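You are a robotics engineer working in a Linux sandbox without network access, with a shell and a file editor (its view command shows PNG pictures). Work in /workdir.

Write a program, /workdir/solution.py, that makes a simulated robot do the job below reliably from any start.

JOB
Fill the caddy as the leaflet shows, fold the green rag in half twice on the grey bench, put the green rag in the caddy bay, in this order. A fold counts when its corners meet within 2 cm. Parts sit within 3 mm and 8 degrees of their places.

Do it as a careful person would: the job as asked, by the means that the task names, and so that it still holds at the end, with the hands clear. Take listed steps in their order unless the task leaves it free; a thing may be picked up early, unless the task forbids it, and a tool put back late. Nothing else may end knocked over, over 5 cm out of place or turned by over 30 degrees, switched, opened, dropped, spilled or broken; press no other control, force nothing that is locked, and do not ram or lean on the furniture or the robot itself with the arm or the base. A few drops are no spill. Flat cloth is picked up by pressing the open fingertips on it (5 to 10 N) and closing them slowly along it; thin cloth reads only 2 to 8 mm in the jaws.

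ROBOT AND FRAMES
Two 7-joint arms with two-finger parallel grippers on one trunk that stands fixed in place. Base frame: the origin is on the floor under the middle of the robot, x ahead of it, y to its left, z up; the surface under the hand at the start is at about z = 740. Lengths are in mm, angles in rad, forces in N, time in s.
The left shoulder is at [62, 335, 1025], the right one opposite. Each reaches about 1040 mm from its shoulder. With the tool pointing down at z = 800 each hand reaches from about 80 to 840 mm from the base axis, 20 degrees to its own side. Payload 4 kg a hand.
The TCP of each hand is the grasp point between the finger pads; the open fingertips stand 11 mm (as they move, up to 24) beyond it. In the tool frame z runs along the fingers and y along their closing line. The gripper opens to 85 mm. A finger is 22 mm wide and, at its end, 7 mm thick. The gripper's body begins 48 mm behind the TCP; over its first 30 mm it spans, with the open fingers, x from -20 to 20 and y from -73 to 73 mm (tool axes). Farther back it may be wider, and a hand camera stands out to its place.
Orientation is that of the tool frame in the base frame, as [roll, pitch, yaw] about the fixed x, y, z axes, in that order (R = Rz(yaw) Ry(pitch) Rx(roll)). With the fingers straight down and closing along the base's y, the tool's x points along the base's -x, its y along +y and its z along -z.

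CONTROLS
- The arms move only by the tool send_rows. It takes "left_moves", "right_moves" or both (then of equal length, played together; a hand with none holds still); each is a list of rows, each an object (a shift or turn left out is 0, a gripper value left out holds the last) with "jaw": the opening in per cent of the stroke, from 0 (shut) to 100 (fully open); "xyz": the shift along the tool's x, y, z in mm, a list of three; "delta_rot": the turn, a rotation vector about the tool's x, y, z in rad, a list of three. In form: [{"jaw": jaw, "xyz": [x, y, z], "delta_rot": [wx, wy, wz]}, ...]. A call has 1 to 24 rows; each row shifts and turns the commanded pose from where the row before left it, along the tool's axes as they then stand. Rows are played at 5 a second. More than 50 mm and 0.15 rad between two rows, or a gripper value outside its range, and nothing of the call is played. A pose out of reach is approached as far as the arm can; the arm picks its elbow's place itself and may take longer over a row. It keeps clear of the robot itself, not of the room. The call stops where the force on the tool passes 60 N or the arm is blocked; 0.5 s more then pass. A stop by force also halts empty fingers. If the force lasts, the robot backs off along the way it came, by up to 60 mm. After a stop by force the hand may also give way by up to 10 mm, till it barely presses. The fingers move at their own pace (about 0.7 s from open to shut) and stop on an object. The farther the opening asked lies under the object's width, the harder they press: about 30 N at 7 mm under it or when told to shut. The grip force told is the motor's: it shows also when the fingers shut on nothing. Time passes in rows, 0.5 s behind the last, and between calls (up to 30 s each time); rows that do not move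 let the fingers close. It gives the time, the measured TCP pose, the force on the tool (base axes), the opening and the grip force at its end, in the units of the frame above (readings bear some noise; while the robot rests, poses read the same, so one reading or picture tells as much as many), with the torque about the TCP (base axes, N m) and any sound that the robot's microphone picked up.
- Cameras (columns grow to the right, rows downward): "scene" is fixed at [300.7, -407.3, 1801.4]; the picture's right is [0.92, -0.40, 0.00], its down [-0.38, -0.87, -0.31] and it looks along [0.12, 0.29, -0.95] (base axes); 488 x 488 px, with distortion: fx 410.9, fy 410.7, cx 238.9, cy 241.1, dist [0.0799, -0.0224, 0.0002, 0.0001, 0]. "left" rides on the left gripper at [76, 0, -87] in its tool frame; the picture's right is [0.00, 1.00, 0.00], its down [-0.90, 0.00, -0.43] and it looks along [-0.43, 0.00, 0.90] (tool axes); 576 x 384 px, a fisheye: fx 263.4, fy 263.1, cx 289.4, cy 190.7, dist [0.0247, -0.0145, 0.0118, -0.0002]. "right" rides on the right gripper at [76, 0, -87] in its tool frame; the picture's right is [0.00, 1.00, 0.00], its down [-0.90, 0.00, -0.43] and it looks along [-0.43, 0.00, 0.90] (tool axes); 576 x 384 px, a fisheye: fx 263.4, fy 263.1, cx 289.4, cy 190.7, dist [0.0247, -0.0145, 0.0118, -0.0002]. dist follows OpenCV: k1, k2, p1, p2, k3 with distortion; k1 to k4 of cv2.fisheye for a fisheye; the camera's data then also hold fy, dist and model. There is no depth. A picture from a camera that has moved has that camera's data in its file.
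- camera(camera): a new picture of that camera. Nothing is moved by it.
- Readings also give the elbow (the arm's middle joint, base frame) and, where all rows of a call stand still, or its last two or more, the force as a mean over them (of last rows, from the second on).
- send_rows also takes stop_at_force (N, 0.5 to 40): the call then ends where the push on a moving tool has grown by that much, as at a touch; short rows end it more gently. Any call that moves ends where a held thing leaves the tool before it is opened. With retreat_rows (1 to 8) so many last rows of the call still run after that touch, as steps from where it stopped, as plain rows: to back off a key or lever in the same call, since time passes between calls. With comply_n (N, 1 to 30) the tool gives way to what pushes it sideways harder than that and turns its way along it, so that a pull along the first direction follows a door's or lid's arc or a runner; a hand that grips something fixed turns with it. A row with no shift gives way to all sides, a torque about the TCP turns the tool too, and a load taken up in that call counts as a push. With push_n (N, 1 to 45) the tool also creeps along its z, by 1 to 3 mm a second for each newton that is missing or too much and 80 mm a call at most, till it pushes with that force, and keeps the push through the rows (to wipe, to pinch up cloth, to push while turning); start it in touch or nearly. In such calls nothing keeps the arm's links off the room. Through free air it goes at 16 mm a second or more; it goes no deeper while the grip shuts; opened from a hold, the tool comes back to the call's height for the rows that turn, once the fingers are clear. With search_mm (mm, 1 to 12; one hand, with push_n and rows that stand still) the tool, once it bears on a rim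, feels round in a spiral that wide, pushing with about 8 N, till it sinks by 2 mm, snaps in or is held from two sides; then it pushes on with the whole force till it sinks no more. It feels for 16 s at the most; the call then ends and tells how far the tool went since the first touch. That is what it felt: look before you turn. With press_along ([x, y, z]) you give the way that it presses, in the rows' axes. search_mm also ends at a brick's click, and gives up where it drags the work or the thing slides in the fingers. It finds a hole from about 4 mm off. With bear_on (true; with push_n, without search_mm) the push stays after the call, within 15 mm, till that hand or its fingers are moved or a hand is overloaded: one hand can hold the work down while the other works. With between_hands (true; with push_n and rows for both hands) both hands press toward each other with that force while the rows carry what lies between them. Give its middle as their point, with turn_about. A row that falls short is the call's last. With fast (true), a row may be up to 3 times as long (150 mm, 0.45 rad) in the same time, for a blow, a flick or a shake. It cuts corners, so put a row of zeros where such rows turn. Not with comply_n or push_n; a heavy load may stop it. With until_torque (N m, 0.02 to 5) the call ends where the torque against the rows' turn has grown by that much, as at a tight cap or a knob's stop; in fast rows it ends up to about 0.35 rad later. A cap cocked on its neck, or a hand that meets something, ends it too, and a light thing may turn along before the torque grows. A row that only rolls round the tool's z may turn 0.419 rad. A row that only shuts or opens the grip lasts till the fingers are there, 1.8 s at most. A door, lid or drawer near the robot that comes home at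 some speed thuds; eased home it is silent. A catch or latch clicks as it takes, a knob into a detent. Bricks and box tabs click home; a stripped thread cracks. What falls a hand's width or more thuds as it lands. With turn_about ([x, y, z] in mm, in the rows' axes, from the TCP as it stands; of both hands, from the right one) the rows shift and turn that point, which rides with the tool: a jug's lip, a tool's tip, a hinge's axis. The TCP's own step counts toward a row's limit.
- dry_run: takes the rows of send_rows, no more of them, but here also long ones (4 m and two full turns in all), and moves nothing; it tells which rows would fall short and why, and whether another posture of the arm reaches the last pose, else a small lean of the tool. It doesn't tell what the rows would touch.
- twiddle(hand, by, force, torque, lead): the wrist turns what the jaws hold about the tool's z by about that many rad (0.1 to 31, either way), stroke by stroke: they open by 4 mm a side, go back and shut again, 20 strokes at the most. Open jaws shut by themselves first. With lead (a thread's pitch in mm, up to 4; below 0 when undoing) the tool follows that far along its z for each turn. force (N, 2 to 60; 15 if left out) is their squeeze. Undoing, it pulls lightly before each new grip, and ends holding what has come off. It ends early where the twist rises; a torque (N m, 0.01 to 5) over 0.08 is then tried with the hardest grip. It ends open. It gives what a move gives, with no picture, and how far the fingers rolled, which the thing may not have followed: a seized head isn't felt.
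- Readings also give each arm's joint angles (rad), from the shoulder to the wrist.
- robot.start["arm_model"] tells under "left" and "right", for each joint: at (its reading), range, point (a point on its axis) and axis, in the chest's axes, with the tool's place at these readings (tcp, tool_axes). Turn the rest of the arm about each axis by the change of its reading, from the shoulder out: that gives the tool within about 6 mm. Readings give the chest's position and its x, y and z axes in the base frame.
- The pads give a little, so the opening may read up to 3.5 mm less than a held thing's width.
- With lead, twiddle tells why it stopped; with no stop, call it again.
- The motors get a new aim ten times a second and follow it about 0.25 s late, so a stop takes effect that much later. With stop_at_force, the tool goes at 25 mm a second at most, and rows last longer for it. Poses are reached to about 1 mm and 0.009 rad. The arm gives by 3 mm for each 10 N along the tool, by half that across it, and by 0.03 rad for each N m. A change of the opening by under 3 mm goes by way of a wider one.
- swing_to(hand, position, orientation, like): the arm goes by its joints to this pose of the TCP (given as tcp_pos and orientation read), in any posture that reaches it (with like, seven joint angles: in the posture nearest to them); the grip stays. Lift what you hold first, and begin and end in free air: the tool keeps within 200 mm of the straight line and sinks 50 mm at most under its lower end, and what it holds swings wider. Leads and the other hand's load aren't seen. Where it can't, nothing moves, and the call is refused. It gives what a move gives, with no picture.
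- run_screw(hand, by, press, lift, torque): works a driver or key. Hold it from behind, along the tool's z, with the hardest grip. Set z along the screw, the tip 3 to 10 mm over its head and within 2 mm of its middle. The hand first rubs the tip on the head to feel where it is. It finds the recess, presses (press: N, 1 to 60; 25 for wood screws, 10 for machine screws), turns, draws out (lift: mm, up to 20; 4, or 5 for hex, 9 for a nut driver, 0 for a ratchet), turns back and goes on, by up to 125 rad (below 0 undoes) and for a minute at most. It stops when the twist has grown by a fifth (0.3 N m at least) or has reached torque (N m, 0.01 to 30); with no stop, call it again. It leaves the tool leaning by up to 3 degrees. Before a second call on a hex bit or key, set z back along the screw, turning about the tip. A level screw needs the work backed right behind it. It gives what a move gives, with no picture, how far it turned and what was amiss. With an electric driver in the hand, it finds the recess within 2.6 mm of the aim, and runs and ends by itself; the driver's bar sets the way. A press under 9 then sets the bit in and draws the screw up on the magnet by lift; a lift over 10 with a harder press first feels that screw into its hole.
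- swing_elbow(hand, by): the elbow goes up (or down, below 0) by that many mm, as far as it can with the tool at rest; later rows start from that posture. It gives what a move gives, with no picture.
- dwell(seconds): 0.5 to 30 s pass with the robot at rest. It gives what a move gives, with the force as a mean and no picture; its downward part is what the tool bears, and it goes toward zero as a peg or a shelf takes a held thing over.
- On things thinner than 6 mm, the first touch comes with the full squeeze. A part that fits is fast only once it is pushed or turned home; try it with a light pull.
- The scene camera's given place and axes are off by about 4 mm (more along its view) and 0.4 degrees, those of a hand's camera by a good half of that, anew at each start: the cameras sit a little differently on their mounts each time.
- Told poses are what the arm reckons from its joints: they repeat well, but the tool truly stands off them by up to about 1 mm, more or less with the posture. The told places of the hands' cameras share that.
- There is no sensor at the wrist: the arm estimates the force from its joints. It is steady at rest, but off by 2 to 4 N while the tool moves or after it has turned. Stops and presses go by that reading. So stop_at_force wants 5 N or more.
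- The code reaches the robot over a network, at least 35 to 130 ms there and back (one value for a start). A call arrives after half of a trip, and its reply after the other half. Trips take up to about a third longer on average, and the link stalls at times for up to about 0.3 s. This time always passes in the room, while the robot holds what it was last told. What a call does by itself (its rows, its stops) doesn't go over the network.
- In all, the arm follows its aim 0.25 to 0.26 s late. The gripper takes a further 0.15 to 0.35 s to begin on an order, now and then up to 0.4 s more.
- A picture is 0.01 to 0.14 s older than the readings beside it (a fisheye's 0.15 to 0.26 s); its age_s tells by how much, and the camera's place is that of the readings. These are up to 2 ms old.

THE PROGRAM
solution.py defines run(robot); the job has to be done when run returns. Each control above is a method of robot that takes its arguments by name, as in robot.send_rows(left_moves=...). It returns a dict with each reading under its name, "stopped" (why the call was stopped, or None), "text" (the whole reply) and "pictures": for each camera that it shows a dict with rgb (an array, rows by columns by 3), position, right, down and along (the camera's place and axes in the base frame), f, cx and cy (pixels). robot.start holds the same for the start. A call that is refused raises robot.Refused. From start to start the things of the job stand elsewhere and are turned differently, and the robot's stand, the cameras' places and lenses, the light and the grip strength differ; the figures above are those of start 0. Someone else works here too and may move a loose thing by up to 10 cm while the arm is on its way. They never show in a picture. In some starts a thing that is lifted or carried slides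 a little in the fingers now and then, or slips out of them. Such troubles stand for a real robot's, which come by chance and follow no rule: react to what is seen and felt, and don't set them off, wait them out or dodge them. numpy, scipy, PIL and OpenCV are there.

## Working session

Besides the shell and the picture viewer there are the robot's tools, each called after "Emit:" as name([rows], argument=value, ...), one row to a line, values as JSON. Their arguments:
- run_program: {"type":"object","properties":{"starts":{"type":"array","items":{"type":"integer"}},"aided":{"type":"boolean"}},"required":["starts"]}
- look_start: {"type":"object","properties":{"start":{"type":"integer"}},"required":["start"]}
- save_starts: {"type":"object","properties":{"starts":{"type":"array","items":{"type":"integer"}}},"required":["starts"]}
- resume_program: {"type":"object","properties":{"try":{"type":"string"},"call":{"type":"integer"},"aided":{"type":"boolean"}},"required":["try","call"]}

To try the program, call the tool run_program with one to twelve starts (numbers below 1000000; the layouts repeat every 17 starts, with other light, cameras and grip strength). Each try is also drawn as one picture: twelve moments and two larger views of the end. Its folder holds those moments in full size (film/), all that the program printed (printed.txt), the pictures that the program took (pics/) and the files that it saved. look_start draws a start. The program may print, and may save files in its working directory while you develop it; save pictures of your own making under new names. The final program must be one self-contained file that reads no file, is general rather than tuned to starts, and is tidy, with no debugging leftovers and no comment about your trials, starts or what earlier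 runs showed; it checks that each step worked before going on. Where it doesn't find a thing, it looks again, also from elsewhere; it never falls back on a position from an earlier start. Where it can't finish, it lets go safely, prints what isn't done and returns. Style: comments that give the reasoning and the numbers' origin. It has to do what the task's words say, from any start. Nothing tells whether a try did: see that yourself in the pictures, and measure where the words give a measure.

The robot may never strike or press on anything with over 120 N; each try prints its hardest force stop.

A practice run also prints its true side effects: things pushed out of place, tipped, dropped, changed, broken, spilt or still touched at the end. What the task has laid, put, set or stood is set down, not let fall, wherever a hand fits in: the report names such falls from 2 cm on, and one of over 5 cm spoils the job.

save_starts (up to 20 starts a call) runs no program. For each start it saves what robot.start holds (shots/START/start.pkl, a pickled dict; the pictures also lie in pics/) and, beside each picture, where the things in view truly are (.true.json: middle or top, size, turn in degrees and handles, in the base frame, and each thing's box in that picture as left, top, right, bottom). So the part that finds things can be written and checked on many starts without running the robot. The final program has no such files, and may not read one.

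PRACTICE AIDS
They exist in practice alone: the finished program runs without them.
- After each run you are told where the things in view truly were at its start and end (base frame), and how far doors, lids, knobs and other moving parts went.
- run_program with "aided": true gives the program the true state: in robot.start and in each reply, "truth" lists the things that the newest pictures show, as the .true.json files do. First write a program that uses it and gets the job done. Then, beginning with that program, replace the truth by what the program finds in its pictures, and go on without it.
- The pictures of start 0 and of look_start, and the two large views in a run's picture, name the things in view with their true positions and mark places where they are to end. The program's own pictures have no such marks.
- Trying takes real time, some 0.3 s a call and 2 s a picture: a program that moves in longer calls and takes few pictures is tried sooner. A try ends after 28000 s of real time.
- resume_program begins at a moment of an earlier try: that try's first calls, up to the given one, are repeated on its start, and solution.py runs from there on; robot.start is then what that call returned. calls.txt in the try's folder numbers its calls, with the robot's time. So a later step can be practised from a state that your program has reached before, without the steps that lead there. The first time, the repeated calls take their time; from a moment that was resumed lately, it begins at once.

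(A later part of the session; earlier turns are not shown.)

View /workdir/tmp/sc0.png

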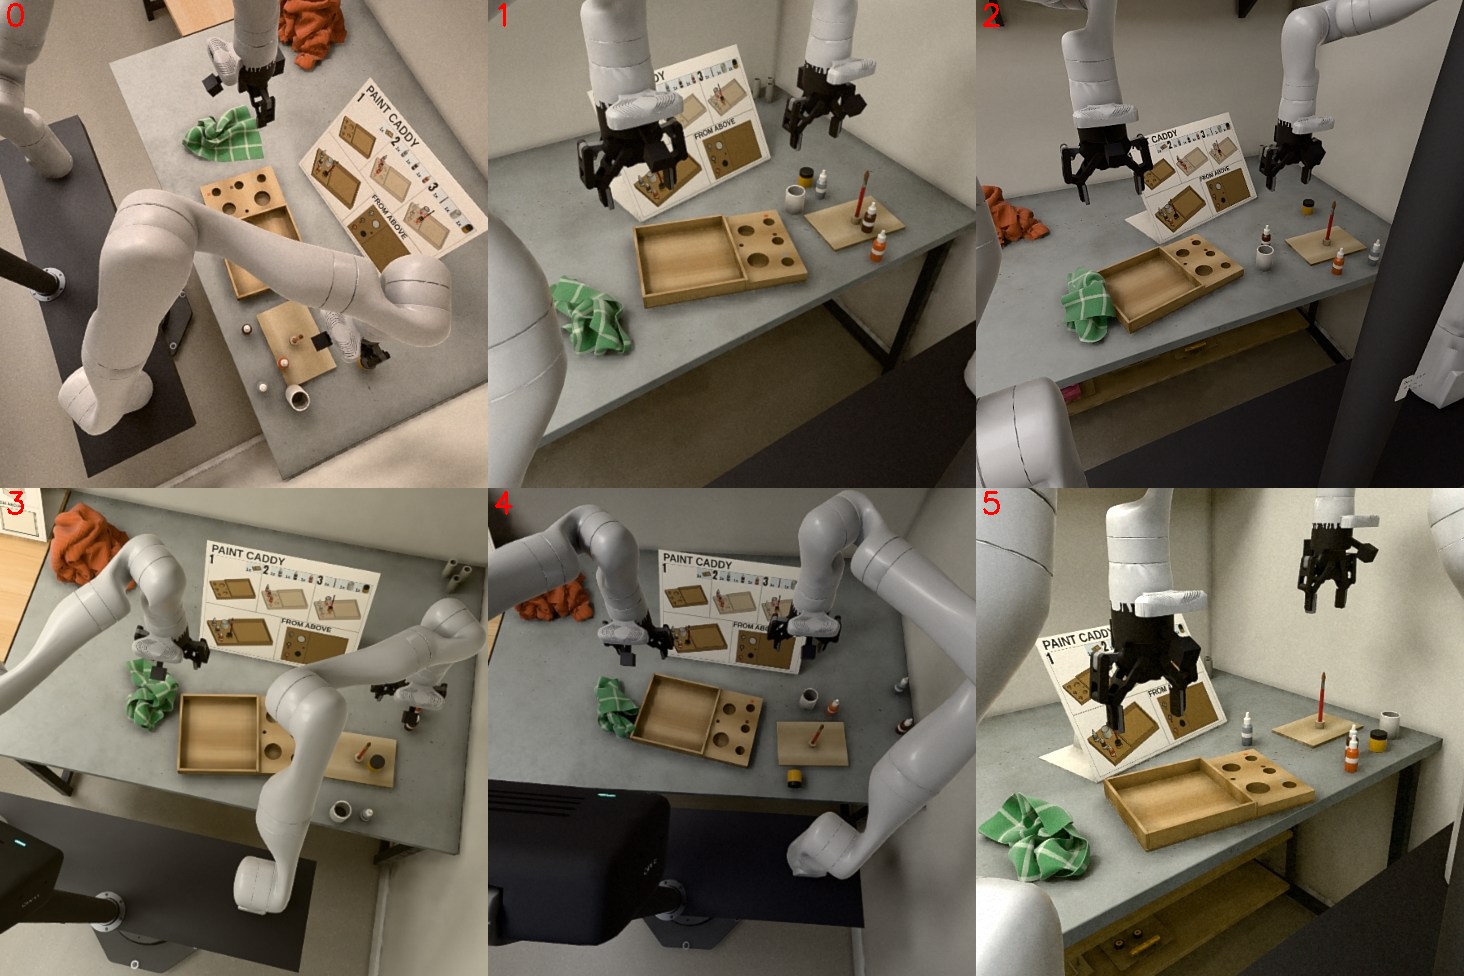

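View /workdir/tmp/sc1.png

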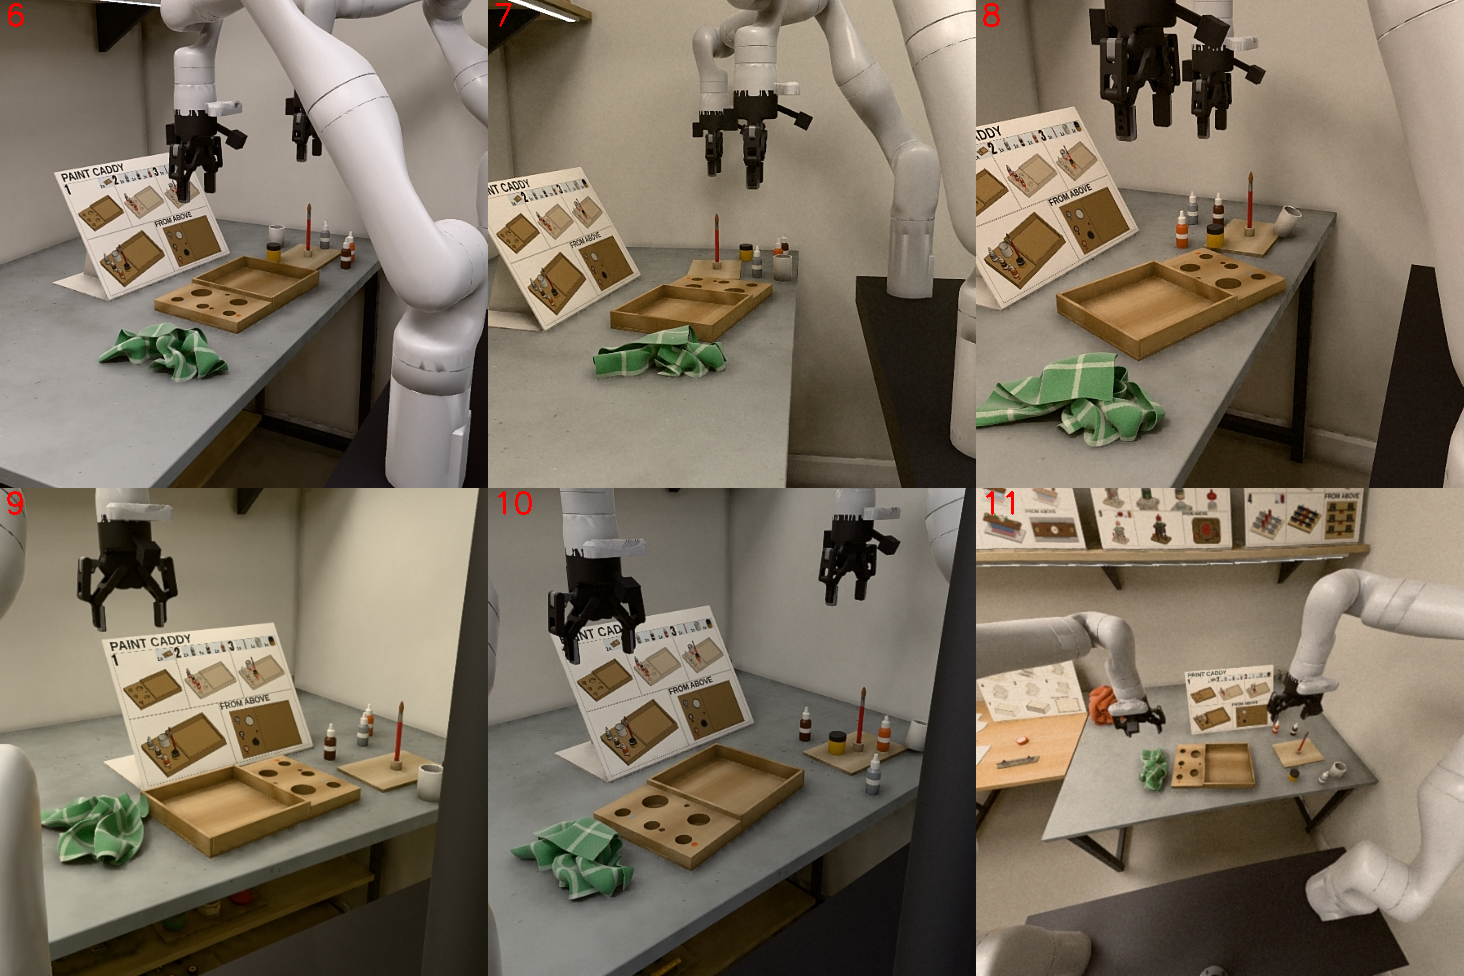

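View /workdir/tmp/sc2.png

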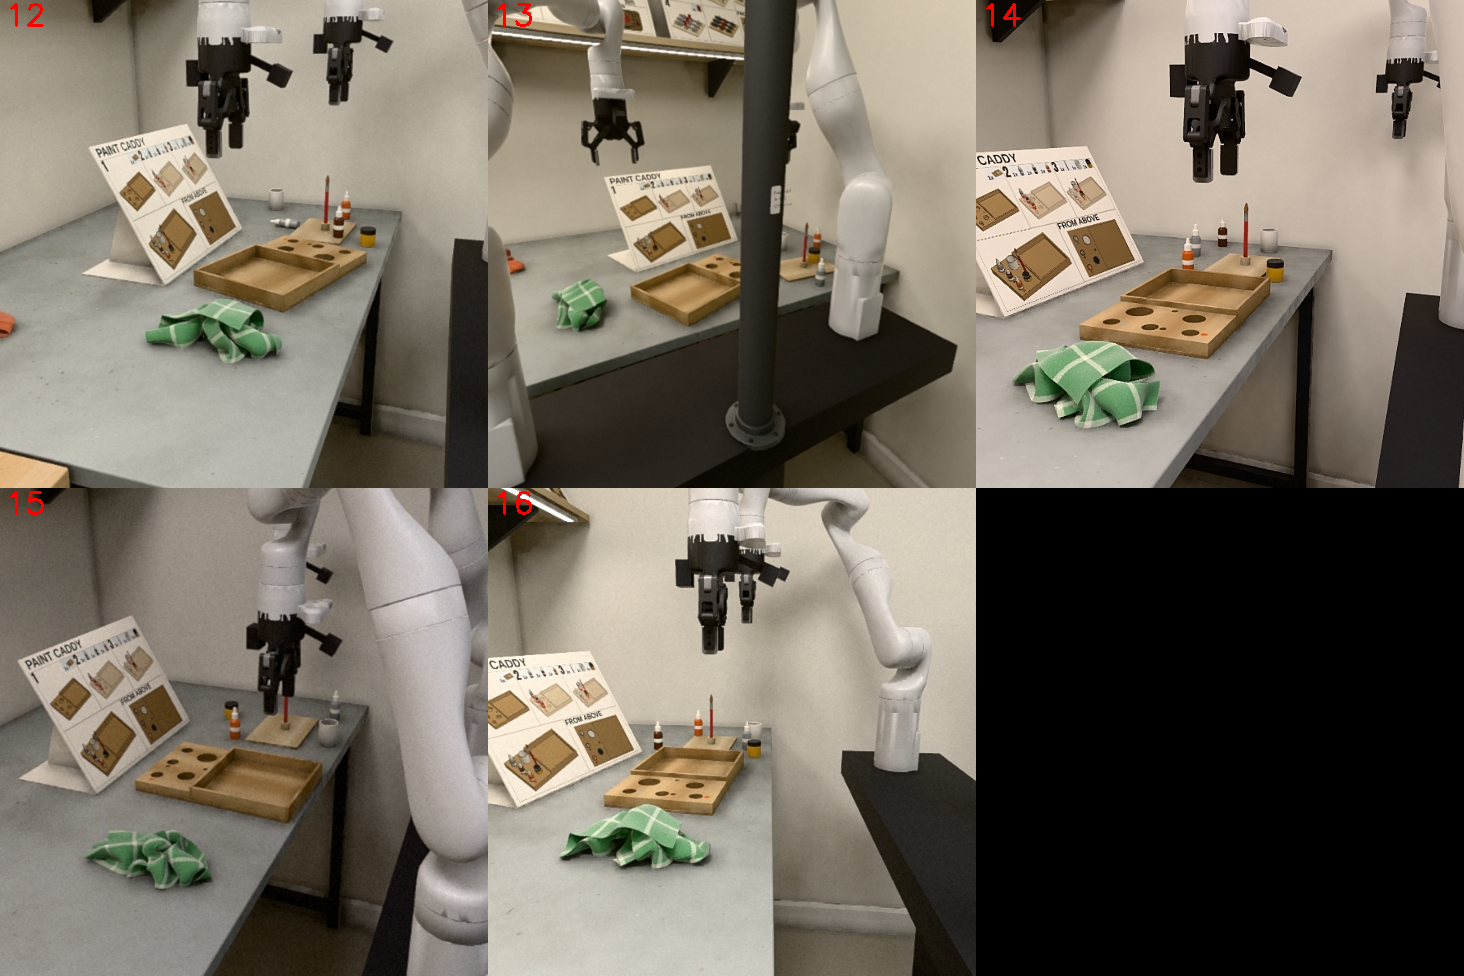

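```bash
cd /workdir; python3 -c "
import pickle,numpy as np,cv2
from PIL import Image
ims=[]
for s in range(17):
    d=pickle.load(open(f'shots/{s}/start.pkl','rb'))
    print(s,d['left_tcp_pos'],d['left_orientation'],d['right_tcp_pos'],d['right_orientation'],d['chest position'],d['pictures']['scene']['position'],d['pictures']['scene']['f'],d['pictures']['scene']['rgb'].shape,d['pictures']['left']['f'],d['pictures']['left']['rgb'].shape,d['pictures']['left']['model'],d['left_joint angles'],d['right_joint angles'])
    im=np.hstack([d['pictures']['right']['rgb'],d['pictures']['left']['rgb']]).copy()
    cv2.putText(im,str(s),(5,25),0,1,(255,0,0),2)
    ims.append(im)
Image.fromarray(np.vstack([ims[i] for i in (1,4,8)])).save(f'tmp/h0.png')
Image.fromarray(np.vstack([ims[i] for i in (12,13,15)])).save(f'tmp/h1.png')
"
```

```text
0 [539.1, 67.2, 1082.4] [-3.14, 0.0, -3.14] [530.6, -409.6, 1001.7] [-3.142, 0.002, -3.14] [0.1, -0.1, 1024.6] [ 300.7 -407.3 1801.4] 410.9 (488, 488, 3) 263.4 (384, 576, 3) fisheye [0.33, 0.614, -0.38, 0.923, 0.216, 1.637, 2.51] [0.415, 0.555, 0.972, 1.468, -0.463, 1.36, -2.559]
1 [448.1, 100.9, 1055.3] [-3.14, -0.002, -3.141] [518.7, -285.4, 991.3] [3.141, 0.002, 3.14] [-0.1, -0.2, 1024.8] [-106.   292.4 1475.2] 487.0 (488, 488, 3) 263.4 (384, 576, 3) fisheye [0.243, 0.377, -0.426, 1.396, 0.152, 1.401, 2.473] [-0.501, 0.599, -1.0, 1.501, 0.513, 1.321, 2.594]
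2 [434.3, 149.3, 1073.0] [3.14, -0.001, -3.141] [479.2, -257.0, 993.2] [3.141, 0.0, -3.141] [-0.2, -0.1, 1024.9] [-213.2  243.7 1398.4] 397.4 (488, 488, 3) 263.4 (384, 576, 3) fisheye [-0.005, 0.314, -0.63, 1.459, 0.185, 1.429, 2.513] [-0.447, 0.482, -0.925, 1.616, 0.401, 1.248, 2.587]
3 [455.7, -64.9, 1093.2] [-3.14, 0.002, -3.14] [510.6, -552.1, 997.4] [3.14, 0.0, -3.14] [0.2, 0.1, 1024.9] [ -22.  -299.7 2133.7] 559.3 (488, 488, 3) 263.4 (384, 576, 3) fisheye [0.838, 0.623, 0.131, 0.833, -0.077, 1.688, 2.4] [0.0, 0.572, 0.796, 1.377, -0.408, 1.358, -2.34]
4 [453.3, 78.4, 1027.3] [-3.14, 0.002, -3.141] [472.4, -268.0, 1053.5] [-3.142, 0.002, -3.14] [0.0, 0.0, 1024.8] [ -47.3 -134.7 1821.5] 406.9 (488, 488, 3) 263.4 (384, 576, 3) fisheye [0.281, 0.433, -0.443, 1.41, 0.185, 1.337, 2.412] [-0.651, 0.606, -1.381, 1.499, 0.593, 1.522, 2.421]
5 [376.3, 5.0, 986.8] [-3.141, 0.0, -3.141] [494.3, -498.8, 1062.3] [-3.142, -0.002, -3.14] [-0.0, -0.1, 1024.8] [-166.2  358.7 1228.4] 526.6 (488, 488, 3) 263.4 (384, 576, 3) fisheye [0.894, 0.393, 0.141, 1.562, -0.058, 1.19, 2.4] [0.166, 0.454, 0.869, 1.356, -0.342, 1.487, -2.459]
6 [537.9, 75.7, 1014.2] [3.141, 0.0, -3.141] [464.0, -283.1, 1038.2] [3.141, 0.0, -3.141] [-0.2, 0.0, 1024.9] [ -64.6 1064.4 1260.7] 652.0 (488, 488, 3) 263.4 (384, 576, 3) fisheye [0.244, 0.63, -0.476, 1.143, 0.278, 1.429, 2.461] [-0.724, 0.648, -1.461, 1.567, 0.646, 1.506, 2.384]
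7 [375.8, -14.9, 1025.8] [3.142, 0.0, 3.142] [520.3, -543.3, 988.9] [3.141, 0.0, -3.142] [0.0, 0.1, 1024.8] [ 287.2 1105.9 1153.8] 652.0 (488, 488, 3) 263.4 (384, 576, 3) fisheye [0.749, 0.403, -0.119, 1.417, 0.047, 1.323, 2.272] [0.024, 0.595, 0.806, 1.377, -0.428, 1.349, -2.354]
8 [453.4, 76.3, 1084.2] [-3.141, 0.0, -3.14] [540.5, -369.8, 997.2] [-3.142, 0.0, -3.141] [-0.2, 0.0, 1024.9] [ 133.6  715.7 1210.6] 614.6 (488, 488, 3) 263.4 (384, 576, 3) fisheye [0.353, 0.401, -0.349, 1.257, 0.134, 1.506, 2.457] [0.476, 0.562, 0.937, 1.459, -0.456, 1.349, -2.656]
9 [542.8, 27.0, 1067.8] [3.142, -0.002, -3.138] [221.3, -640.4, 1016.5] [3.141, 0.0, -3.14] [-0.0, 0.2, 1024.8] [-296.   348.3 1187.4] 572.5 (488, 488, 3) 263.4 (384, 576, 3) fisheye [0.405, 0.686, -0.386, 0.843, 0.241, 1.649, 2.449] [-0.468, 0.152, 0.731, 1.829, -0.108, 1.201, -1.908]
10 [538.8, -72.6, 1029.7] [-3.141, 0.002, -3.14] [466.8, -576.7, 1063.8] [-3.142, 0.0, -3.14] [0.1, -0.0, 1024.7] [-207.2  345.  1240.3] 564.1 (488, 488, 3) 263.4 (384, 576, 3) fisheye [0.593, 0.864, -0.374, 0.618, 0.284, 1.689, 2.334] [-0.19, 0.426, 0.572, 1.311, -0.227, 1.47, -2.396]
11 [527.6, 130.8, 1008.9] [-3.142, 0.0, -3.14] [443.8, -314.3, 1079.4] [3.142, 0.002, -3.141] [-0.0, -0.0, 1024.8] [  24.1  -14.4 1506.6] 206.2 (488, 488, 3) 263.4 (384, 576, 3) fisheye [0.049, 0.581, -0.627, 1.292, 0.335, 1.372, 2.478] [-0.867, 0.574, -1.531, 1.529, 0.576, 1.583, 2.496]
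12 [504.5, 201.6, 1046.8] [-3.138, 0.002, -3.14] [413.9, -201.1, 1088.4] [-3.142, -0.002, -3.14] [0.0, 0.1, 1024.8] [ 187.7 1023.2 1181.5] 590.0 (488, 488, 3) 263.4 (384, 576, 3) fisheye [-0.089, 0.433, -0.574, 1.375, 0.23, 1.396, 2.66] [-0.532, 0.38, -1.257, 1.524, 0.36, 1.501, 2.414]
13 [542.3, 35.9, 1072.7] [-3.141, 0.0, 3.141] [474.6, -410.0, 1053.2] [3.141, 0.0, -3.142] [-0.0, -0.0, 1024.9] [-404.7  251.4 1181.4] 356.3 (488, 488, 3) 263.4 (384, 576, 3) fisheye [0.435, 0.656, -0.265, 0.86, 0.161, 1.641, 2.506] [0.581, 0.421, 1.159, 1.536, -0.387, 1.438, -2.545]
14 [374.6, 30.7, 1013.3] [3.142, 0.0, -3.141] [206.1, -648.0, 1040.1] [-3.141, 0.0, -3.142] [-0.0, -0.0, 1024.9] [ 131.5  691.4 1075.8] 584.8 (488, 488, 3) 263.4 (384, 576, 3) fisheye [0.681, 0.333, -0.106, 1.562, 0.037, 1.246, 2.349] [-0.717, 0.117, 0.483, 1.766, -0.056, 1.274, -1.927]
15 [374.8, 22.7, 1000.1] [-3.141, 0.0, 3.142] [493.9, -373.2, 1035.6] [-3.141, 0.002, -3.14] [0.1, -0.1, 1024.8] [  52.6  994.6 1369.1] 652.0 (488, 488, 3) 263.4 (384, 576, 3) fisheye [0.449, 0.394, -0.463, 1.562, 0.183, 1.227, 2.201] [0.663, 0.497, 1.208, 1.538, -0.468, 1.429, -2.571]
16 [451.2, 88.8, 1048.1] [3.141, 0.0, 3.141] [422.5, -342.2, 1090.7] [-3.141, 0.002, -3.142] [0.0, 0.0, 1024.9] [ 368.4  805.7 1083.2] 468.4 (488, 488, 3) 263.4 (384, 576, 3) fisheye [0.297, 0.396, -0.384, 1.384, 0.148, 1.388, 2.459] [2.056, -0.653, 1.337, 1.613, 0.637, 1.677, 2.443]
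```

View /workdir/tmp/h0.png

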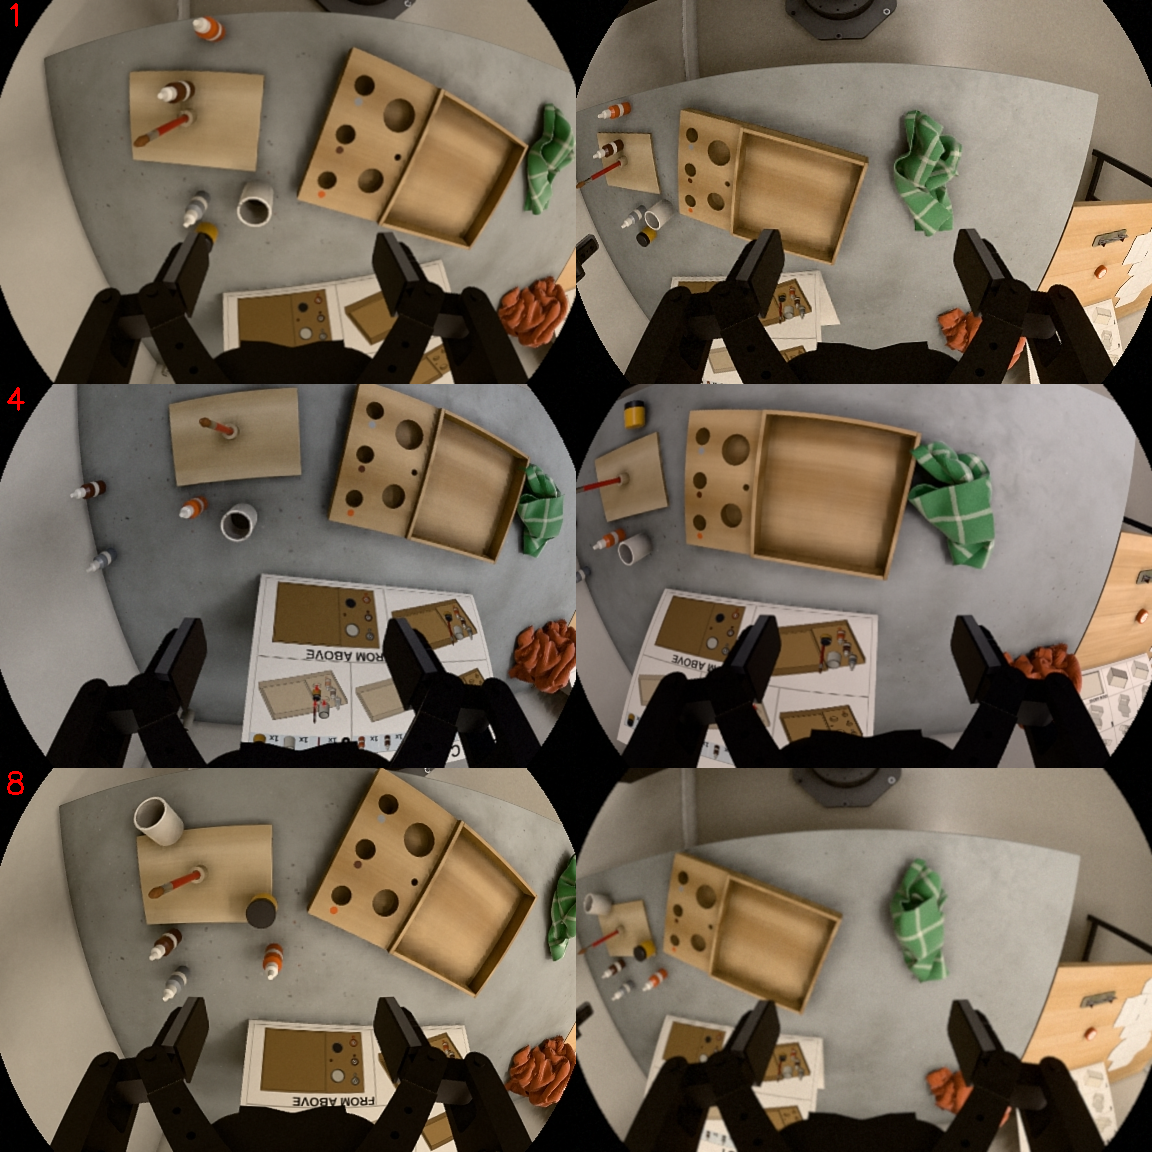

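Emit:
look_start(start=4)

```text
clock: 0.0
left_tcp_pos: [453.3, 78.4, 1027.3]
left_orientation: [-3.14, 0.002, -3.141]
left_force: [0.0, 0.0, 0.0]
left_ft_torque: [0.0, 0.0, 0.0]
left_gripper_width: 85.1
left_finger_force: 0.1
left_joint angles: [0.281, 0.433, -0.443, 1.41, 0.185, 1.337, 2.412]
left_elbow: [229.2, 288.1, 1407.9]
right_tcp_pos: [472.4, -268.0, 1053.5]
right_orientation: [-3.142, 0.002, -3.14]
right_force: [0.0, 0.0, 0.0]
right_ft_torque: [0.0, 0.0, 0.0]
right_gripper_width: 85.1
right_finger_force: 0.1
right_joint angles: [-0.651, 0.606, -1.381, 1.499, 0.593, 1.522, 2.421]
right_elbow: [239.9, -480.1, 1374.0]
chest position: [0.0, 0.0, 1024.8]
chest axes: [[1.0, 0.0004, 0.0], [-0.0004, 1.0, 0.0], [0.0, 0.0, 1.0]]
pictures: runs/002_start4/pics/000_scene.png, runs/002_start4/pics/000_right.png, runs/002_start4/pics/000_left.png
```

```bash
cd /workdir; mkdir -p dev; cat > dev/base0.py <<'E'
import numpy as np, cv2, pickle, time, json
from scipy.spatial.transform import Rotation as Rot

def unit(v):
    v=np.asarray(v,float); return v/np.linalg.norm(v)
def down(yaw=0.0):
    R0=np.array([[-1.,0,0],[0,1,0],[0,0,-1]])
    return Rot.from_euler('z',yaw).as_matrix()@R0
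class Bot:
    def __init__(s,robot):
        s.r=robot; s.last=dict(robot.start); s.n=0
    def upd(s,rep):
        s.last.update(rep); return rep
    def pose(s,h):
        return np.array(s.last[h+'_tcp_pos'],float), Rot.from_euler('xyz',s.last[h+'_orientation']).as_matrix()
    def rows(s,p0,R0,p1,R1,step=45,rstep=0.14,n=None):
        rv=Rot.from_matrix(R0.T@R1).as_rotvec()
        if n is None: n=max(1,int(np.ceil(max(np.linalg.norm(p1-p0)/step,np.linalg.norm(rv)/rstep))))
        out=[];R=R0
        for i in range(n):
            out.append({'xyz':[float(x) for x in R.T@((p1-p0)/n)],'delta_rot':[float(x) for x in rv/n]})
            R=R@Rot.from_rotvec(rv/n).as_matrix()
        return out
    def move(s,h,p=None,R=None,step=45,jaw=None,**kw):
        p0,R0=s.pose(h)
        p=p0 if p is None else np.asarray(p,float); R=R0 if R is None else R
        rows=s.rows(p0,R0,p,R,step)
        if jaw is not None: rows[0]['jaw']=jaw
        for i in range(0,len(rows),24):
            rep=s.upd(s.r.send_rows(**{h+'_moves':rows[i:i+24]},**kw))
            if rep['stopped']: break
        return rep
    def cam(s,c,name=None):
        rep=s.upd(s.r.camera(camera=c))
        pic=rep['pictures'][c]
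        if name: pickle.dump((pic,rep.get('truth'),{k:v for k,v in rep.items() if k not in('pictures','truth','text')}),open(name+'.pkl','wb'))
        return pic
E
cat dev/base0.py > solution.py; cat >> solution.py <<'E'
def run(robot):
    b=Bot(robot)
    print(robot.start.keys()); print(dir(robot))
    T={t['name']:t for t in robot.start['truth']} if isinstance(robot.start['truth'],list) else robot.start['truth']
    print(json.dumps(robot.start['truth'])[:3000])
    L=T['paint caddy leaflet']; c=np.array(L['centre']); yaw=np.radians(L['yaw']+90)
    t=time.time()
    rep=b.move('left',[450,300,1080]); print(time.time()-t); print(rep['text']); print(rep.keys(), rep['pictures'].keys())
    n=Rot.from_euler('z',yaw).as_matrix()
    tilt=np.radians(30)
    R=n@Rot.from_euler('y',-np.radians(25)).as_matrix()@down()
    for k,(dy,back,dz) in enumerate([(0,250,100),(100,190,130),(-100,190,130),(100,230,40),(-100,230,40)]):
        R=n@Rot.from_euler('y',-np.radians(70)).as_matrix()@down()
        p=c+n@np.array([-back+60,dy,dz+60])
        rep=b.move('right',p,R); print(rep['text']); 
        t=time.time(); b.cam('right',f'leaf{k}'); print('cam',time.time()-t)
    C=np.array(T['paint caddy']['centre'])
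    b.move('right',[450,-200,1000],down())
    for k,p in enumerate([[C[0],C[1]+100,900],[C[0],C[1]-50,950],[450,-420,1000]]):
        rep=b.move('right',p,down()); print(p,rep['right_tcp_pos'],rep['right_orientation'],rep['clock'])
        b.cam('right',f'cad{k}')
    print(b.last['text'])
    rep=robot.dry_run(right_moves=[{'xyz':[-600,0,0]}]); print(rep)
E
```

```text
(no output)
```

Emit:
run_program(starts=[0], aided=true)

```text
start 0: the program ran to its end; ended at 27 s after 19 calls; force stops 0; side effects: none; picture: runs/003_start0/film.png
truly, at the start (base frame, mm): paint caddy middle [492.0, -81.0, 757.0], turned -95.0 degrees; orange dropper bottle middle [410.0, -421.0, 787.0], turned -20.0 degrees; brown dropper bottle middle [363.0, -315.0, 779.0], turned 171.0 degrees; grey dropper bottle middle [343.0, -450.0, 779.0], turned -26.0 degrees; yellow pigment jar middle [598.0, -497.0, 761.0], turned -53.0 degrees; white rinsing cup middle [408.0, -501.0, 772.0], turned 14.0 degrees; red stippling brush middle [460.0, -385.0, 818.0], turned -90.0 degrees; green rag middle [520.0, 229.0, 759.0], its own corners [[514.0, 293.0, 763.0], [443.0, 257.0, 745.0], [611.0, 113.0, 741.0], [623.0, 260.0, 741.0]], 35% lying open; grey bench top [725.0, -20.0, 740.0], turned -90.0 degrees; caddy bay top [487.0, -143.0, 746.0], turned -95.0 degrees; bottle board middle [465.0, -385.0, 753.0], turned -90.0 degrees; paint caddy leaflet middle [811.0, -142.0, 873.0], turned -83.0 degrees
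truly, at the end (base frame, mm): paint caddy middle [492.0, -81.0, 757.0], turned -95.0 degrees; orange dropper bottle middle [410.0, -421.0, 787.0], turned -20.0 degrees; brown dropper bottle middle [363.0, -315.0, 779.0], turned 171.0 degrees; grey dropper bottle middle [343.0, -450.0, 779.0], turned -26.0 degrees; yellow pigment jar middle [598.0, -497.0, 761.0], turned -53.0 degrees; white rinsing cup middle [408.0, -501.0, 772.0], turned 14.0 degrees; red stippling brush middle [460.0, -385.0, 818.0], turned -90.0 degrees; green rag middle [520.0, 229.0, 759.0], its own corners [[514.0, 293.0, 763.0], [443.0, 257.0, 745.0], [611.0, 113.0, 741.0], [623.0, 260.0, 741.0]], 35% lying open; grey bench top [725.0, -20.0, 740.0], turned -90.0 degrees; caddy bay top [487.0, -143.0, 746.0], turned -95.0 degrees; bottle board middle [465.0, -385.0, 753.0], turned -90.0 degrees; paint caddy leaflet middle [811.0, -142.0, 873.0], turned -83.0 degrees
8927001953
[np.float64(492.0), np.float64(19.0), 900] [492.1, 18.0, 901.1] [3.14, 0.004, 3.142] 22.4
[np.float64(492.0), np.float64(-131.0), 950] [492.2, -131.8, 950.0] [3.136, -0.002, -3.14] 24.0
[450, -420, 1000] [461.8, -332.7, 986.5] [3.141, 0.002, -3.121] 26.8
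taken
{'stopped': None, 'text': 'right hand would fall short: row 1 (row 1: joint 4 at its end (1 is at the shoulder); short by 317.0 mm and 0.0 rad; no clear posture reaches the last pose from here)', 'right hand would fall short': 'row 1 (row 1: joint 4 at its end (1 is at the shoulder); short by 317.0 mm and 0.0 rad; no clear posture reaches the last pose from here)', 'truth': [{'name': 'paint caddy', 'centre': [492.0, -81.0, 757.0], 'size': [330.0, 210.0, 34.0], 'yaw': -95.0, 'tilt': 0, 'foot_top_z': [740.0, 774.0]}, {'name': 'orange dropper bottle', 'centre': [410.0, -421.0, 787.0], 'size': [25.0, 25.0, 78.0], 'yaw': -20.0, 'tilt': 0, 'foot_top_z': [748.0, 826.0]}, {'name': 'brown dropper bottle', 'centre': [363.0, -315.0, 779.0], 'size': [25.0, 25.0, 78.0], 'yaw': 171.0, 'tilt': 0, 'foot_top_z': [740.0, 818.0]}, {'name': 'grey dropper bottle', 'centre': [343.0, -450.0, 779.0], 'size': [25.0, 25.0, 78.0], 'yaw': -26.0, 'tilt': 0, 'foot_top_z': [740.0, 818.0]}, {'name': 'yellow pigment jar', 'centre': [598.0, -497.0, 761.0], 'size': [36.0, 36.0, 42.0], 'yaw': -53.0, 'tilt': 0, 'foot_top_z': [740.0, 782.0]}, {'name': 'white rinsing cup', 'centre': [408.0, -501.0, 772.0], 'size': [44.0, 44.0, 56.0], 'yaw': 14.0, 'tilt': 13, 'foot_top_z': [739.0, 805.0]}, {'name': 'red stippling brush', 'centre': [460.0, -385.0, 818.0], 'size': [10.0, 10.0, 141.0], 'yaw': -90.0, 'tilt': 0, 'foot_top_z': [748.0, 889.0]}, {'name': 'green rag', 'centre': [520.0, 229.0, 759.0], 'corners': [[433.0, 196.0, 753.0], [611.0, 113.0, 741.0], [628.0, 290.0, 753.0], [469.0, 289.0, 741.0]], 'top_z': 808.0, 'own_corners': [[514.0, 293.0, 763.0], [443.0, 257.0, 745.0], [611.0, 113.0, 741.0], [623.0, 260.0, 741.0]], 'lies_open': 0.35}, {'name': 'grey bench', 'top': [725.0, -20.0, 740.0], 'size': [1240.0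, 830.0], 'yaw': -90.0}, {'name': 'caddy bay', 'top': [487.0, -143.0, 746.0], 'size': [192.0, 196.0], 'yaw': -95.0}, {'name': 'bottle board', 'centre': [465.0, -385.0, 753.0], 'size': [190.0, 130.0, 26.0], 'yaw': -90.0, 'tilt': 0, 'foot_top_z': [740.0, 766.0]}, {'name': 'paint caddy leaflet', 'centre': [811.0, -142.0, 873.0], 'size': [420.0, 193.0, 265.0], 'yaw': -83.0, 'tilt': 0, 'foot_top_z': [740.0, 1005.0]}], 'pictures': {}}
```

```bash
cd /workdir; ls -R runs/003_start0; cat runs/003_start0/calls.txt; cut -c1-600 runs/003_start0/printed.txt | head -150
```

```text
runs/003_start0:
cad0.pkl
cad1.pkl
cad2.pkl
calls.txt
film
film.png
leaf0.pkl
leaf1.pkl
leaf2.pkl
leaf3.pkl
leaf4.pkl
pics
printed.txt
solution.py

runs/003_start0/film:
00_0s.png
01_0s.png
02_7s.png
03_7s.png
04_13s.png
05_13s.png
06_20s.png
07_20s.png
08_27s.png
09_27s.png
10_27s.png
11_27s.png

runs/003_start0/pics:
000_left.json
000_left.png
000_right.json
000_right.png
000_scene.json
000_scene.png
004_right.json
004_right.png
006_right.json
006_right.png
008_right.json
008_right.png
011_right.json
011_right.png
013_right.json
013_right.png
017_right.json
017_right.png
019_right.json
019_right.png
022_right.json
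022_right.png
1 2.6 s send_rows
2 6.5 s send_rows
3 6.6 s camera
4 8.6 s send_rows
5 8.7 s camera
6 11.2 s send_rows
7 11.3 s camera
8 13.1 s send_rows
9 13.2 s camera
10 14.8 s send_rows
11 14.9 s camera
12 19.8 s send_rows
13 22.4 s send_rows
14 22.4 s camera
15 24.0 s send_rows
16 24.1 s camera
17 26.8 s send_rows
18 26.8 s camera
19 26.9 s dry_run
dict_keys(['stopped', 'text', 'clock', 'left_tcp_pos', 'left_orientation', 'left_force', 'left_ft_torque', 'left_gripper_width', 'left_finger_force', 'left_joint angles', 'left_elbow', 'right_tcp_pos', 'right_orientation', 'right_force', 'right_ft_torque', 'right_gripper_width', 'right_finger_force', 'right_joint angles', 'right_elbow', 'chest position', 'chest axes', 'truth', 'pictures', 'arm_model'])
['Refused', '__class__', '__delattr__', '__dict__', '__dir__', '__doc__', '__eq__', '__firstlineno__', '__format__', '__ge__', '__getattr__', '__getattribute__', '__getstate__', '__gt__', '__hash__', '__init__', '__init_subclass__', '__le__', '__lt__', '__module__', '__ne__', '__new__', '__reduce__', '__reduce_ex__', '__repr__', '__setattr__', '__sizeof__', '__static_attributes__', '__str__', '__subclasshook__', '__weakref__', '_answer', '_n', 'start']
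[{"name": "paint caddy", "centre": [492.0, -81.0, 757.0], "size": [330.0, 210.0, 34.0], "yaw": -95.0, "tilt": 0, "foot_top_z": [740.0, 774.0]}, {"name": "orange dropper bottle", "centre": [410.0, -421.0, 787.0], "size": [25.0, 25.0, 78.0], "yaw": -20.0, "tilt": 0, "foot_top_z": [748.0, 826.0]}, {"name": "brown dropper bottle", "centre": [363.0, -315.0, 779.0], "size": [25.0, 25.0, 78.0], "yaw": 171.0, "tilt": 0, "foot_top_z": [740.0, 818.0]}, {"name": "grey dropper bottle", "centre": [343.0, -450.0, 779.0], "size": [25.0, 25.0, 78.0], "yaw": -26.0, "tilt": 0, "foot_top_z": [740.0, 818.0]}, {"n
1.8602476119995117
clock: 2.6
left_tcp_pos: [450.4, 298.7, 1080.6]
left_orientation: [3.142, 0.0, -3.14]
left_force: [0.5, -0.1, 0.1]
left_ft_torque: [0.04, 0.16, 0.02]
left_gripper_width: 85.1
left_finger_force: 0.1
left_joint angles: [-0.218, 0.215, -0.372, 1.52, 0.079, 1.421, 2.981]
left_elbow: [143.9, 355.3, 1436.1]
right_tcp_pos: [530.5, -409.9, 1001.8]
right_orientation: [-3.142, 0.002, -3.14]
right_force: [-1.1, -0.5, 0.1]
right_ft_torque: [0.06, -0.34, 0.1]
right_gripper_width: 85.1
right_finger_force: 0.0
right_joint angles: [0.415, 0.555, 0.972, 1.468, -0.463, 1.36, -2.557]
right_elbow: [270.0, -246.0, 1380.1]
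left joints allow a turn about the tool's z of: [0.0, -6.283]
chest position: [0.1, -0.1, 1024.6]
chest axes: [[1.0, 0.0, 0.0], [0.0, 1.0, 0.0], [0.0, 0.0, 1.0]]
dict_keys(['stopped', 'text', 'clock', 'left_tcp_pos', 'left_orientation', 'left_force', 'left_ft_torque', 'left_gripper_width', 'left_finger_force', 'left_joint angles', 'left_elbow', 'right_tcp_pos', 'right_orientation', 'right_force', 'right_ft_torque', 'right_gripper_width', 'right_finger_force', 'right_joint angles', 'right_elbow', "left joints allow a turn about the tool's z of", 'chest position', 'chest axes', 'truth', 'pictures']) dict_keys([])
clock: 6.5
left_tcp_pos: [450.4, 298.8, 1080.6]
left_orientation: [3.142, 0.0, -3.14]
left_force: [-0.3, 0.4, -0.1]
left_ft_torque: [-0.08, -0.01, 0.09]
left_gripper_width: 85.1
left_finger_force: 0.0
left_joint angles: [-0.218, 0.215, -0.372, 1.52, 0.077, 1.421, 2.981]
left_elbow: [143.9, 355.3, 1436.1]
right_tcp_pos: [622.2, -164.6, 1033.1]
right_orientation: [3.14, 1.22, -3.023]
right_force: [3.1, -1.6, 0.1]
right_ft_torque: [-0.01, 0.25, 0.22]
right_gripper_width: 85.1
right_finger_force: 0.0
right_joint angles: [0.068, 0.426, -0.48, 2.26, -0.581, -0.862, -2.683]
right_elbow: [231.1, -324.1, 1409.0]
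right joints allow a turn about the tool's z of: [1.745, -6.283]
chest position: [0.1, -0.1, 1024.6]
chest axes: [[1.0, 0.0, 0.0], [0.0, 1.0, 0.0], [0.0, 0.0, 1.0]]
cam 2.141275644302368
clock: 8.6
left_tcp_pos: [450.4, 298.7, 1080.6]
left_orientation: [-3.14, 0.0, -3.14]
left_force: [-0.7, 0.1, -0.5]
left_ft_torque: [-0.02, 0.03, 0.1]
left_gripper_width: 85.1
left_finger_force: 0.0
left_joint angles: [-0.218, 0.215, -0.372, 1.52, 0.077, 1.421, 2.981]
left_elbow: [143.9, 355.3, 1436.1]
right_tcp_pos: [669.6, -59.3, 1062.0]
right_orientation: [-3.141, 1.224, -3.02]
right_force: [2.7, -2.7, -0.1]
right_ft_torque: [0.09, 0.24, 0.4]
right_gripper_width: 85.1
right_finger_force: 0.0
right_joint angles: [0.312, 0.51, -0.442, 1.936, -0.932, -0.803, -2.374]
right_elbow: [255.0, -273.2, 1393.1]
right joints allow a turn about the tool's z of: [2.967, -6.283]
chest position: [0.1, -0.1, 1024.6]
chest axes: [[1.0, 0.0, 0.0], [0.0, 1.0, 0.0], [0.0, 0.0, 1.0]]
cam 0.8717288970947266
clock: 11.2
left_tcp_pos: [450.4, 298.8, 1080.5]
left_orientation: [-3.14, 0.0, -3.14]
left_force: [-0.3, 0.5, -0.2]
left_ft_torque: [-0.04, 0.07, 0.16]
left_gripper_width: 85.1
left_finger_force: 0.0
left_joint angles: [-0.218, 0.215, -0.372, 1.52, 0.077, 1.421, 2.983]
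left_elbow: [143.9, 355.3, 1436.1]
right_tcp_pos: [695.7, -256.4, 1063.5]
right_orientation: [3.14, 1.222, -3.018]
right_force: [2.8, -0.9, -0.6]
right_ft_torque: [0.0, 0.27, 0.17]
right_gripper_width: 85.1
right_finger_force: 0.1
right_joint angles: [-0.305, 0.438, -0.539, 2.084, -0.248, -0.581, -2.749]
right_elbow: [224.9, -389.0, 1407.1]
right joints allow a turn about the tool's z of: [2.967, -6.283]
chest position: [0.1, -0.1, 1024.6]
chest axes: [[1.0, 0.0, 0.0], [0.0, 1.0, 0.0], [0.0, 0.0, 1.0]]
cam 0.7498927116394043
clock: 13.1
left_tcp_pos: [450.3, 299.1, 1080.5]
left_orientation: [-3.14, 0.0, -3.138]
left_force: [0.9, 0.5, 0.0]
left_ft_torque: [-0.22, 0.14, 0.14]
left_gripper_width: 85.1
left_finger_force: 0.1
left_joint angles: [-0.218, 0.215, -0.372, 1.52, 0.077, 1.421, 2.983]
left_elbow: [143.9, 355.3, 1436.1]
right_tcp_pos: [629.4, -63.0, 972.3]
right_orientation: [-3.14, 1.218, -3.02]
right_force: [1.5, -1.6, 0.1]
right_ft_torque: [-0.02, 0.23, 0.09]
right_gripper_width: 85.1
right_finger_force: 0.0
right_joint angles: [0.328, 0.686, -0.503, 2.117, -0.764, -1.101, -2.606]
right_elbow: [311.9, -250.9, 1352.0]
right joints allow a turn about the tool's z of: [1.92, -6.283]
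chest position: [0.1, -0.1, 1024.6]
chest axes: [[1.0, 0.0001, 0.0], [-0.0001, 1.0, 0.0], [0.0, 0.0, 1.0]]
cam 0.9956598281860352
clock: 14.8
left_tcp_pos: [450.3, 298.9, 1080.6]
left_orientation: [-3.14, 0.0, -3.14]
left_force: [1.0, 1.2, -0.3]
left_ft_torque: [-0.22, 0.13, 0.07]
left_gripper_width: 85.1
left_finger_force: 0.0
left_joint angles: [-0.218, 0.215, -0.372, 1.52, 0.077, 1.421, 2.983]
left_elbow: [143.9, 355.3, 1436.1]
right_tcp_pos: [654.4, -262.1, 974.1]
right_orientation: [3.14, 1.218, -3.021]
right_force: [1.6, -1.4, 0.9]
right_ft_torque: [0.02, 0.53, 0.06]
right_gripper_width: 85.1
right_finger_force: 0.1
right_joint angles: [-0.29, 0.63, -0.531, 2.293, -0.161, -0.962, -2.773]
right_elbow: [292.8, -406.1, 1366.9]
right joints allow a turn about the tool's z of: [2.618, -6.283]
chest position: [0.1, -0.1, 1024.6]
chest axes: [[1.0, 0.0, 0.0], [0.0, 1.0, 0.0], [0.0, 0.0, 1.0]]
cam 0.7096118927001953
[np.float64(492.0), np.float64(19.0), 900] [492.1, 18.0, 901.1] [3.14, 0.004, 3.142] 22.4
[np.float64(492.0), np.float64(-131.0), 950] [492.2, -131.8, 950.0] [3.136, -0.002, -3.14] 24.0
[450, -420, 1000] [461.8, -332.7, 986.5] [3.141, 0.002, -3.121] 26.8
taken
{'stopped': None, 'text': 'right hand would fall short: row 1 (row 1: joint 4 at its end (1 is at the shoulder); short by 317.0 mm and 0.0 rad; no clear posture reaches the last pose from here)', 'right hand would fall short': 'row 1 (row 1: joint 4 at its end (1 is at the shoulder); short by 317.0 mm and 0.0 rad; no clear posture reaches the last pose from here)', 'truth': [{'name': 'paint caddy', 'centre': [492.0, -81.0, 757.0], 'size': [330.0, 210.0, 34.0], 'yaw': -95.0, 'tilt': 0, 'foot_top_z': [740.0, 774.0]}, {'name': 'orange dropper bottle', 'centre': [410.0, -421.0, 787.0], 'size': [25
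```

View /workdir/runs/003_start0/film.png

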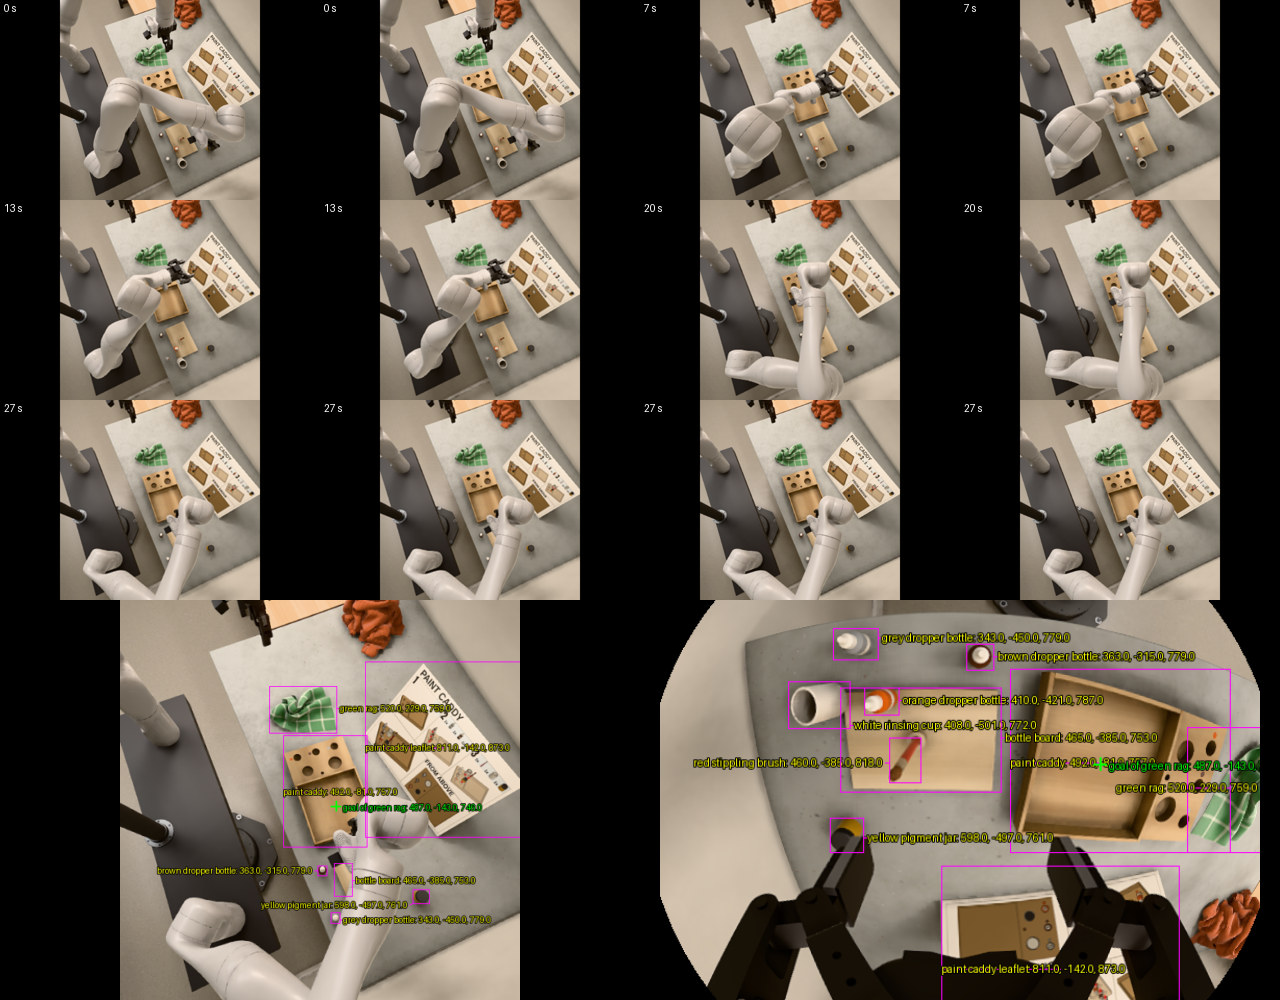

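```bash
cd /workdir; python3 -c "
import pickle,numpy as np,cv2
from PIL import Image
L=[pickle.load(open(f'runs/003_start0/leaf{k}.pkl','rb'))[0]['rgb'][::-1,::-1] for k in range(5)]
L=[cv2.resize(a,None,fx=1.5,fy=1.5,interpolation=cv2.INTER_CUBIC) for a in L]
Image.fromarray(np.vstack([np.hstack(L[1:3]),np.hstack(L[3:5])])).save('tmp/a.png')
L=[pickle.load(open(f'runs/003_start0/cad{k}.pkl','rb'))[0]['rgb'] for k in range(3)]+[pickle.load(open(f'runs/003_start0/leaf0.pkl','rb'))[0]['rgb'][::-1,::-1]]
L=[cv2.resize(a,None,fx=1.5,fy=1.5,interpolation=cv2.INTER_CUBIC) for a in L]
Image.fromarray(np.vstack([np.hstack(L[0:2]),np.hstack(L[2:4])])).save('tmp/b.png')
print(pickle.load(open(f'runs/003_start0/cad2.pkl','rb'))[2])
print(pickle.load(open(f'runs/003_start0/cad2.pkl','rb'))[1][0])
"
```

```text
{'stopped': None, 'taken': ''}
{'name': 'paint caddy', 'centre': [492.0, -81.0, 757.0], 'size': [330.0, 210.0, 34.0], 'yaw': -95.0, 'tilt': 0, 'foot_top_z': [740.0, 774.0]}
```

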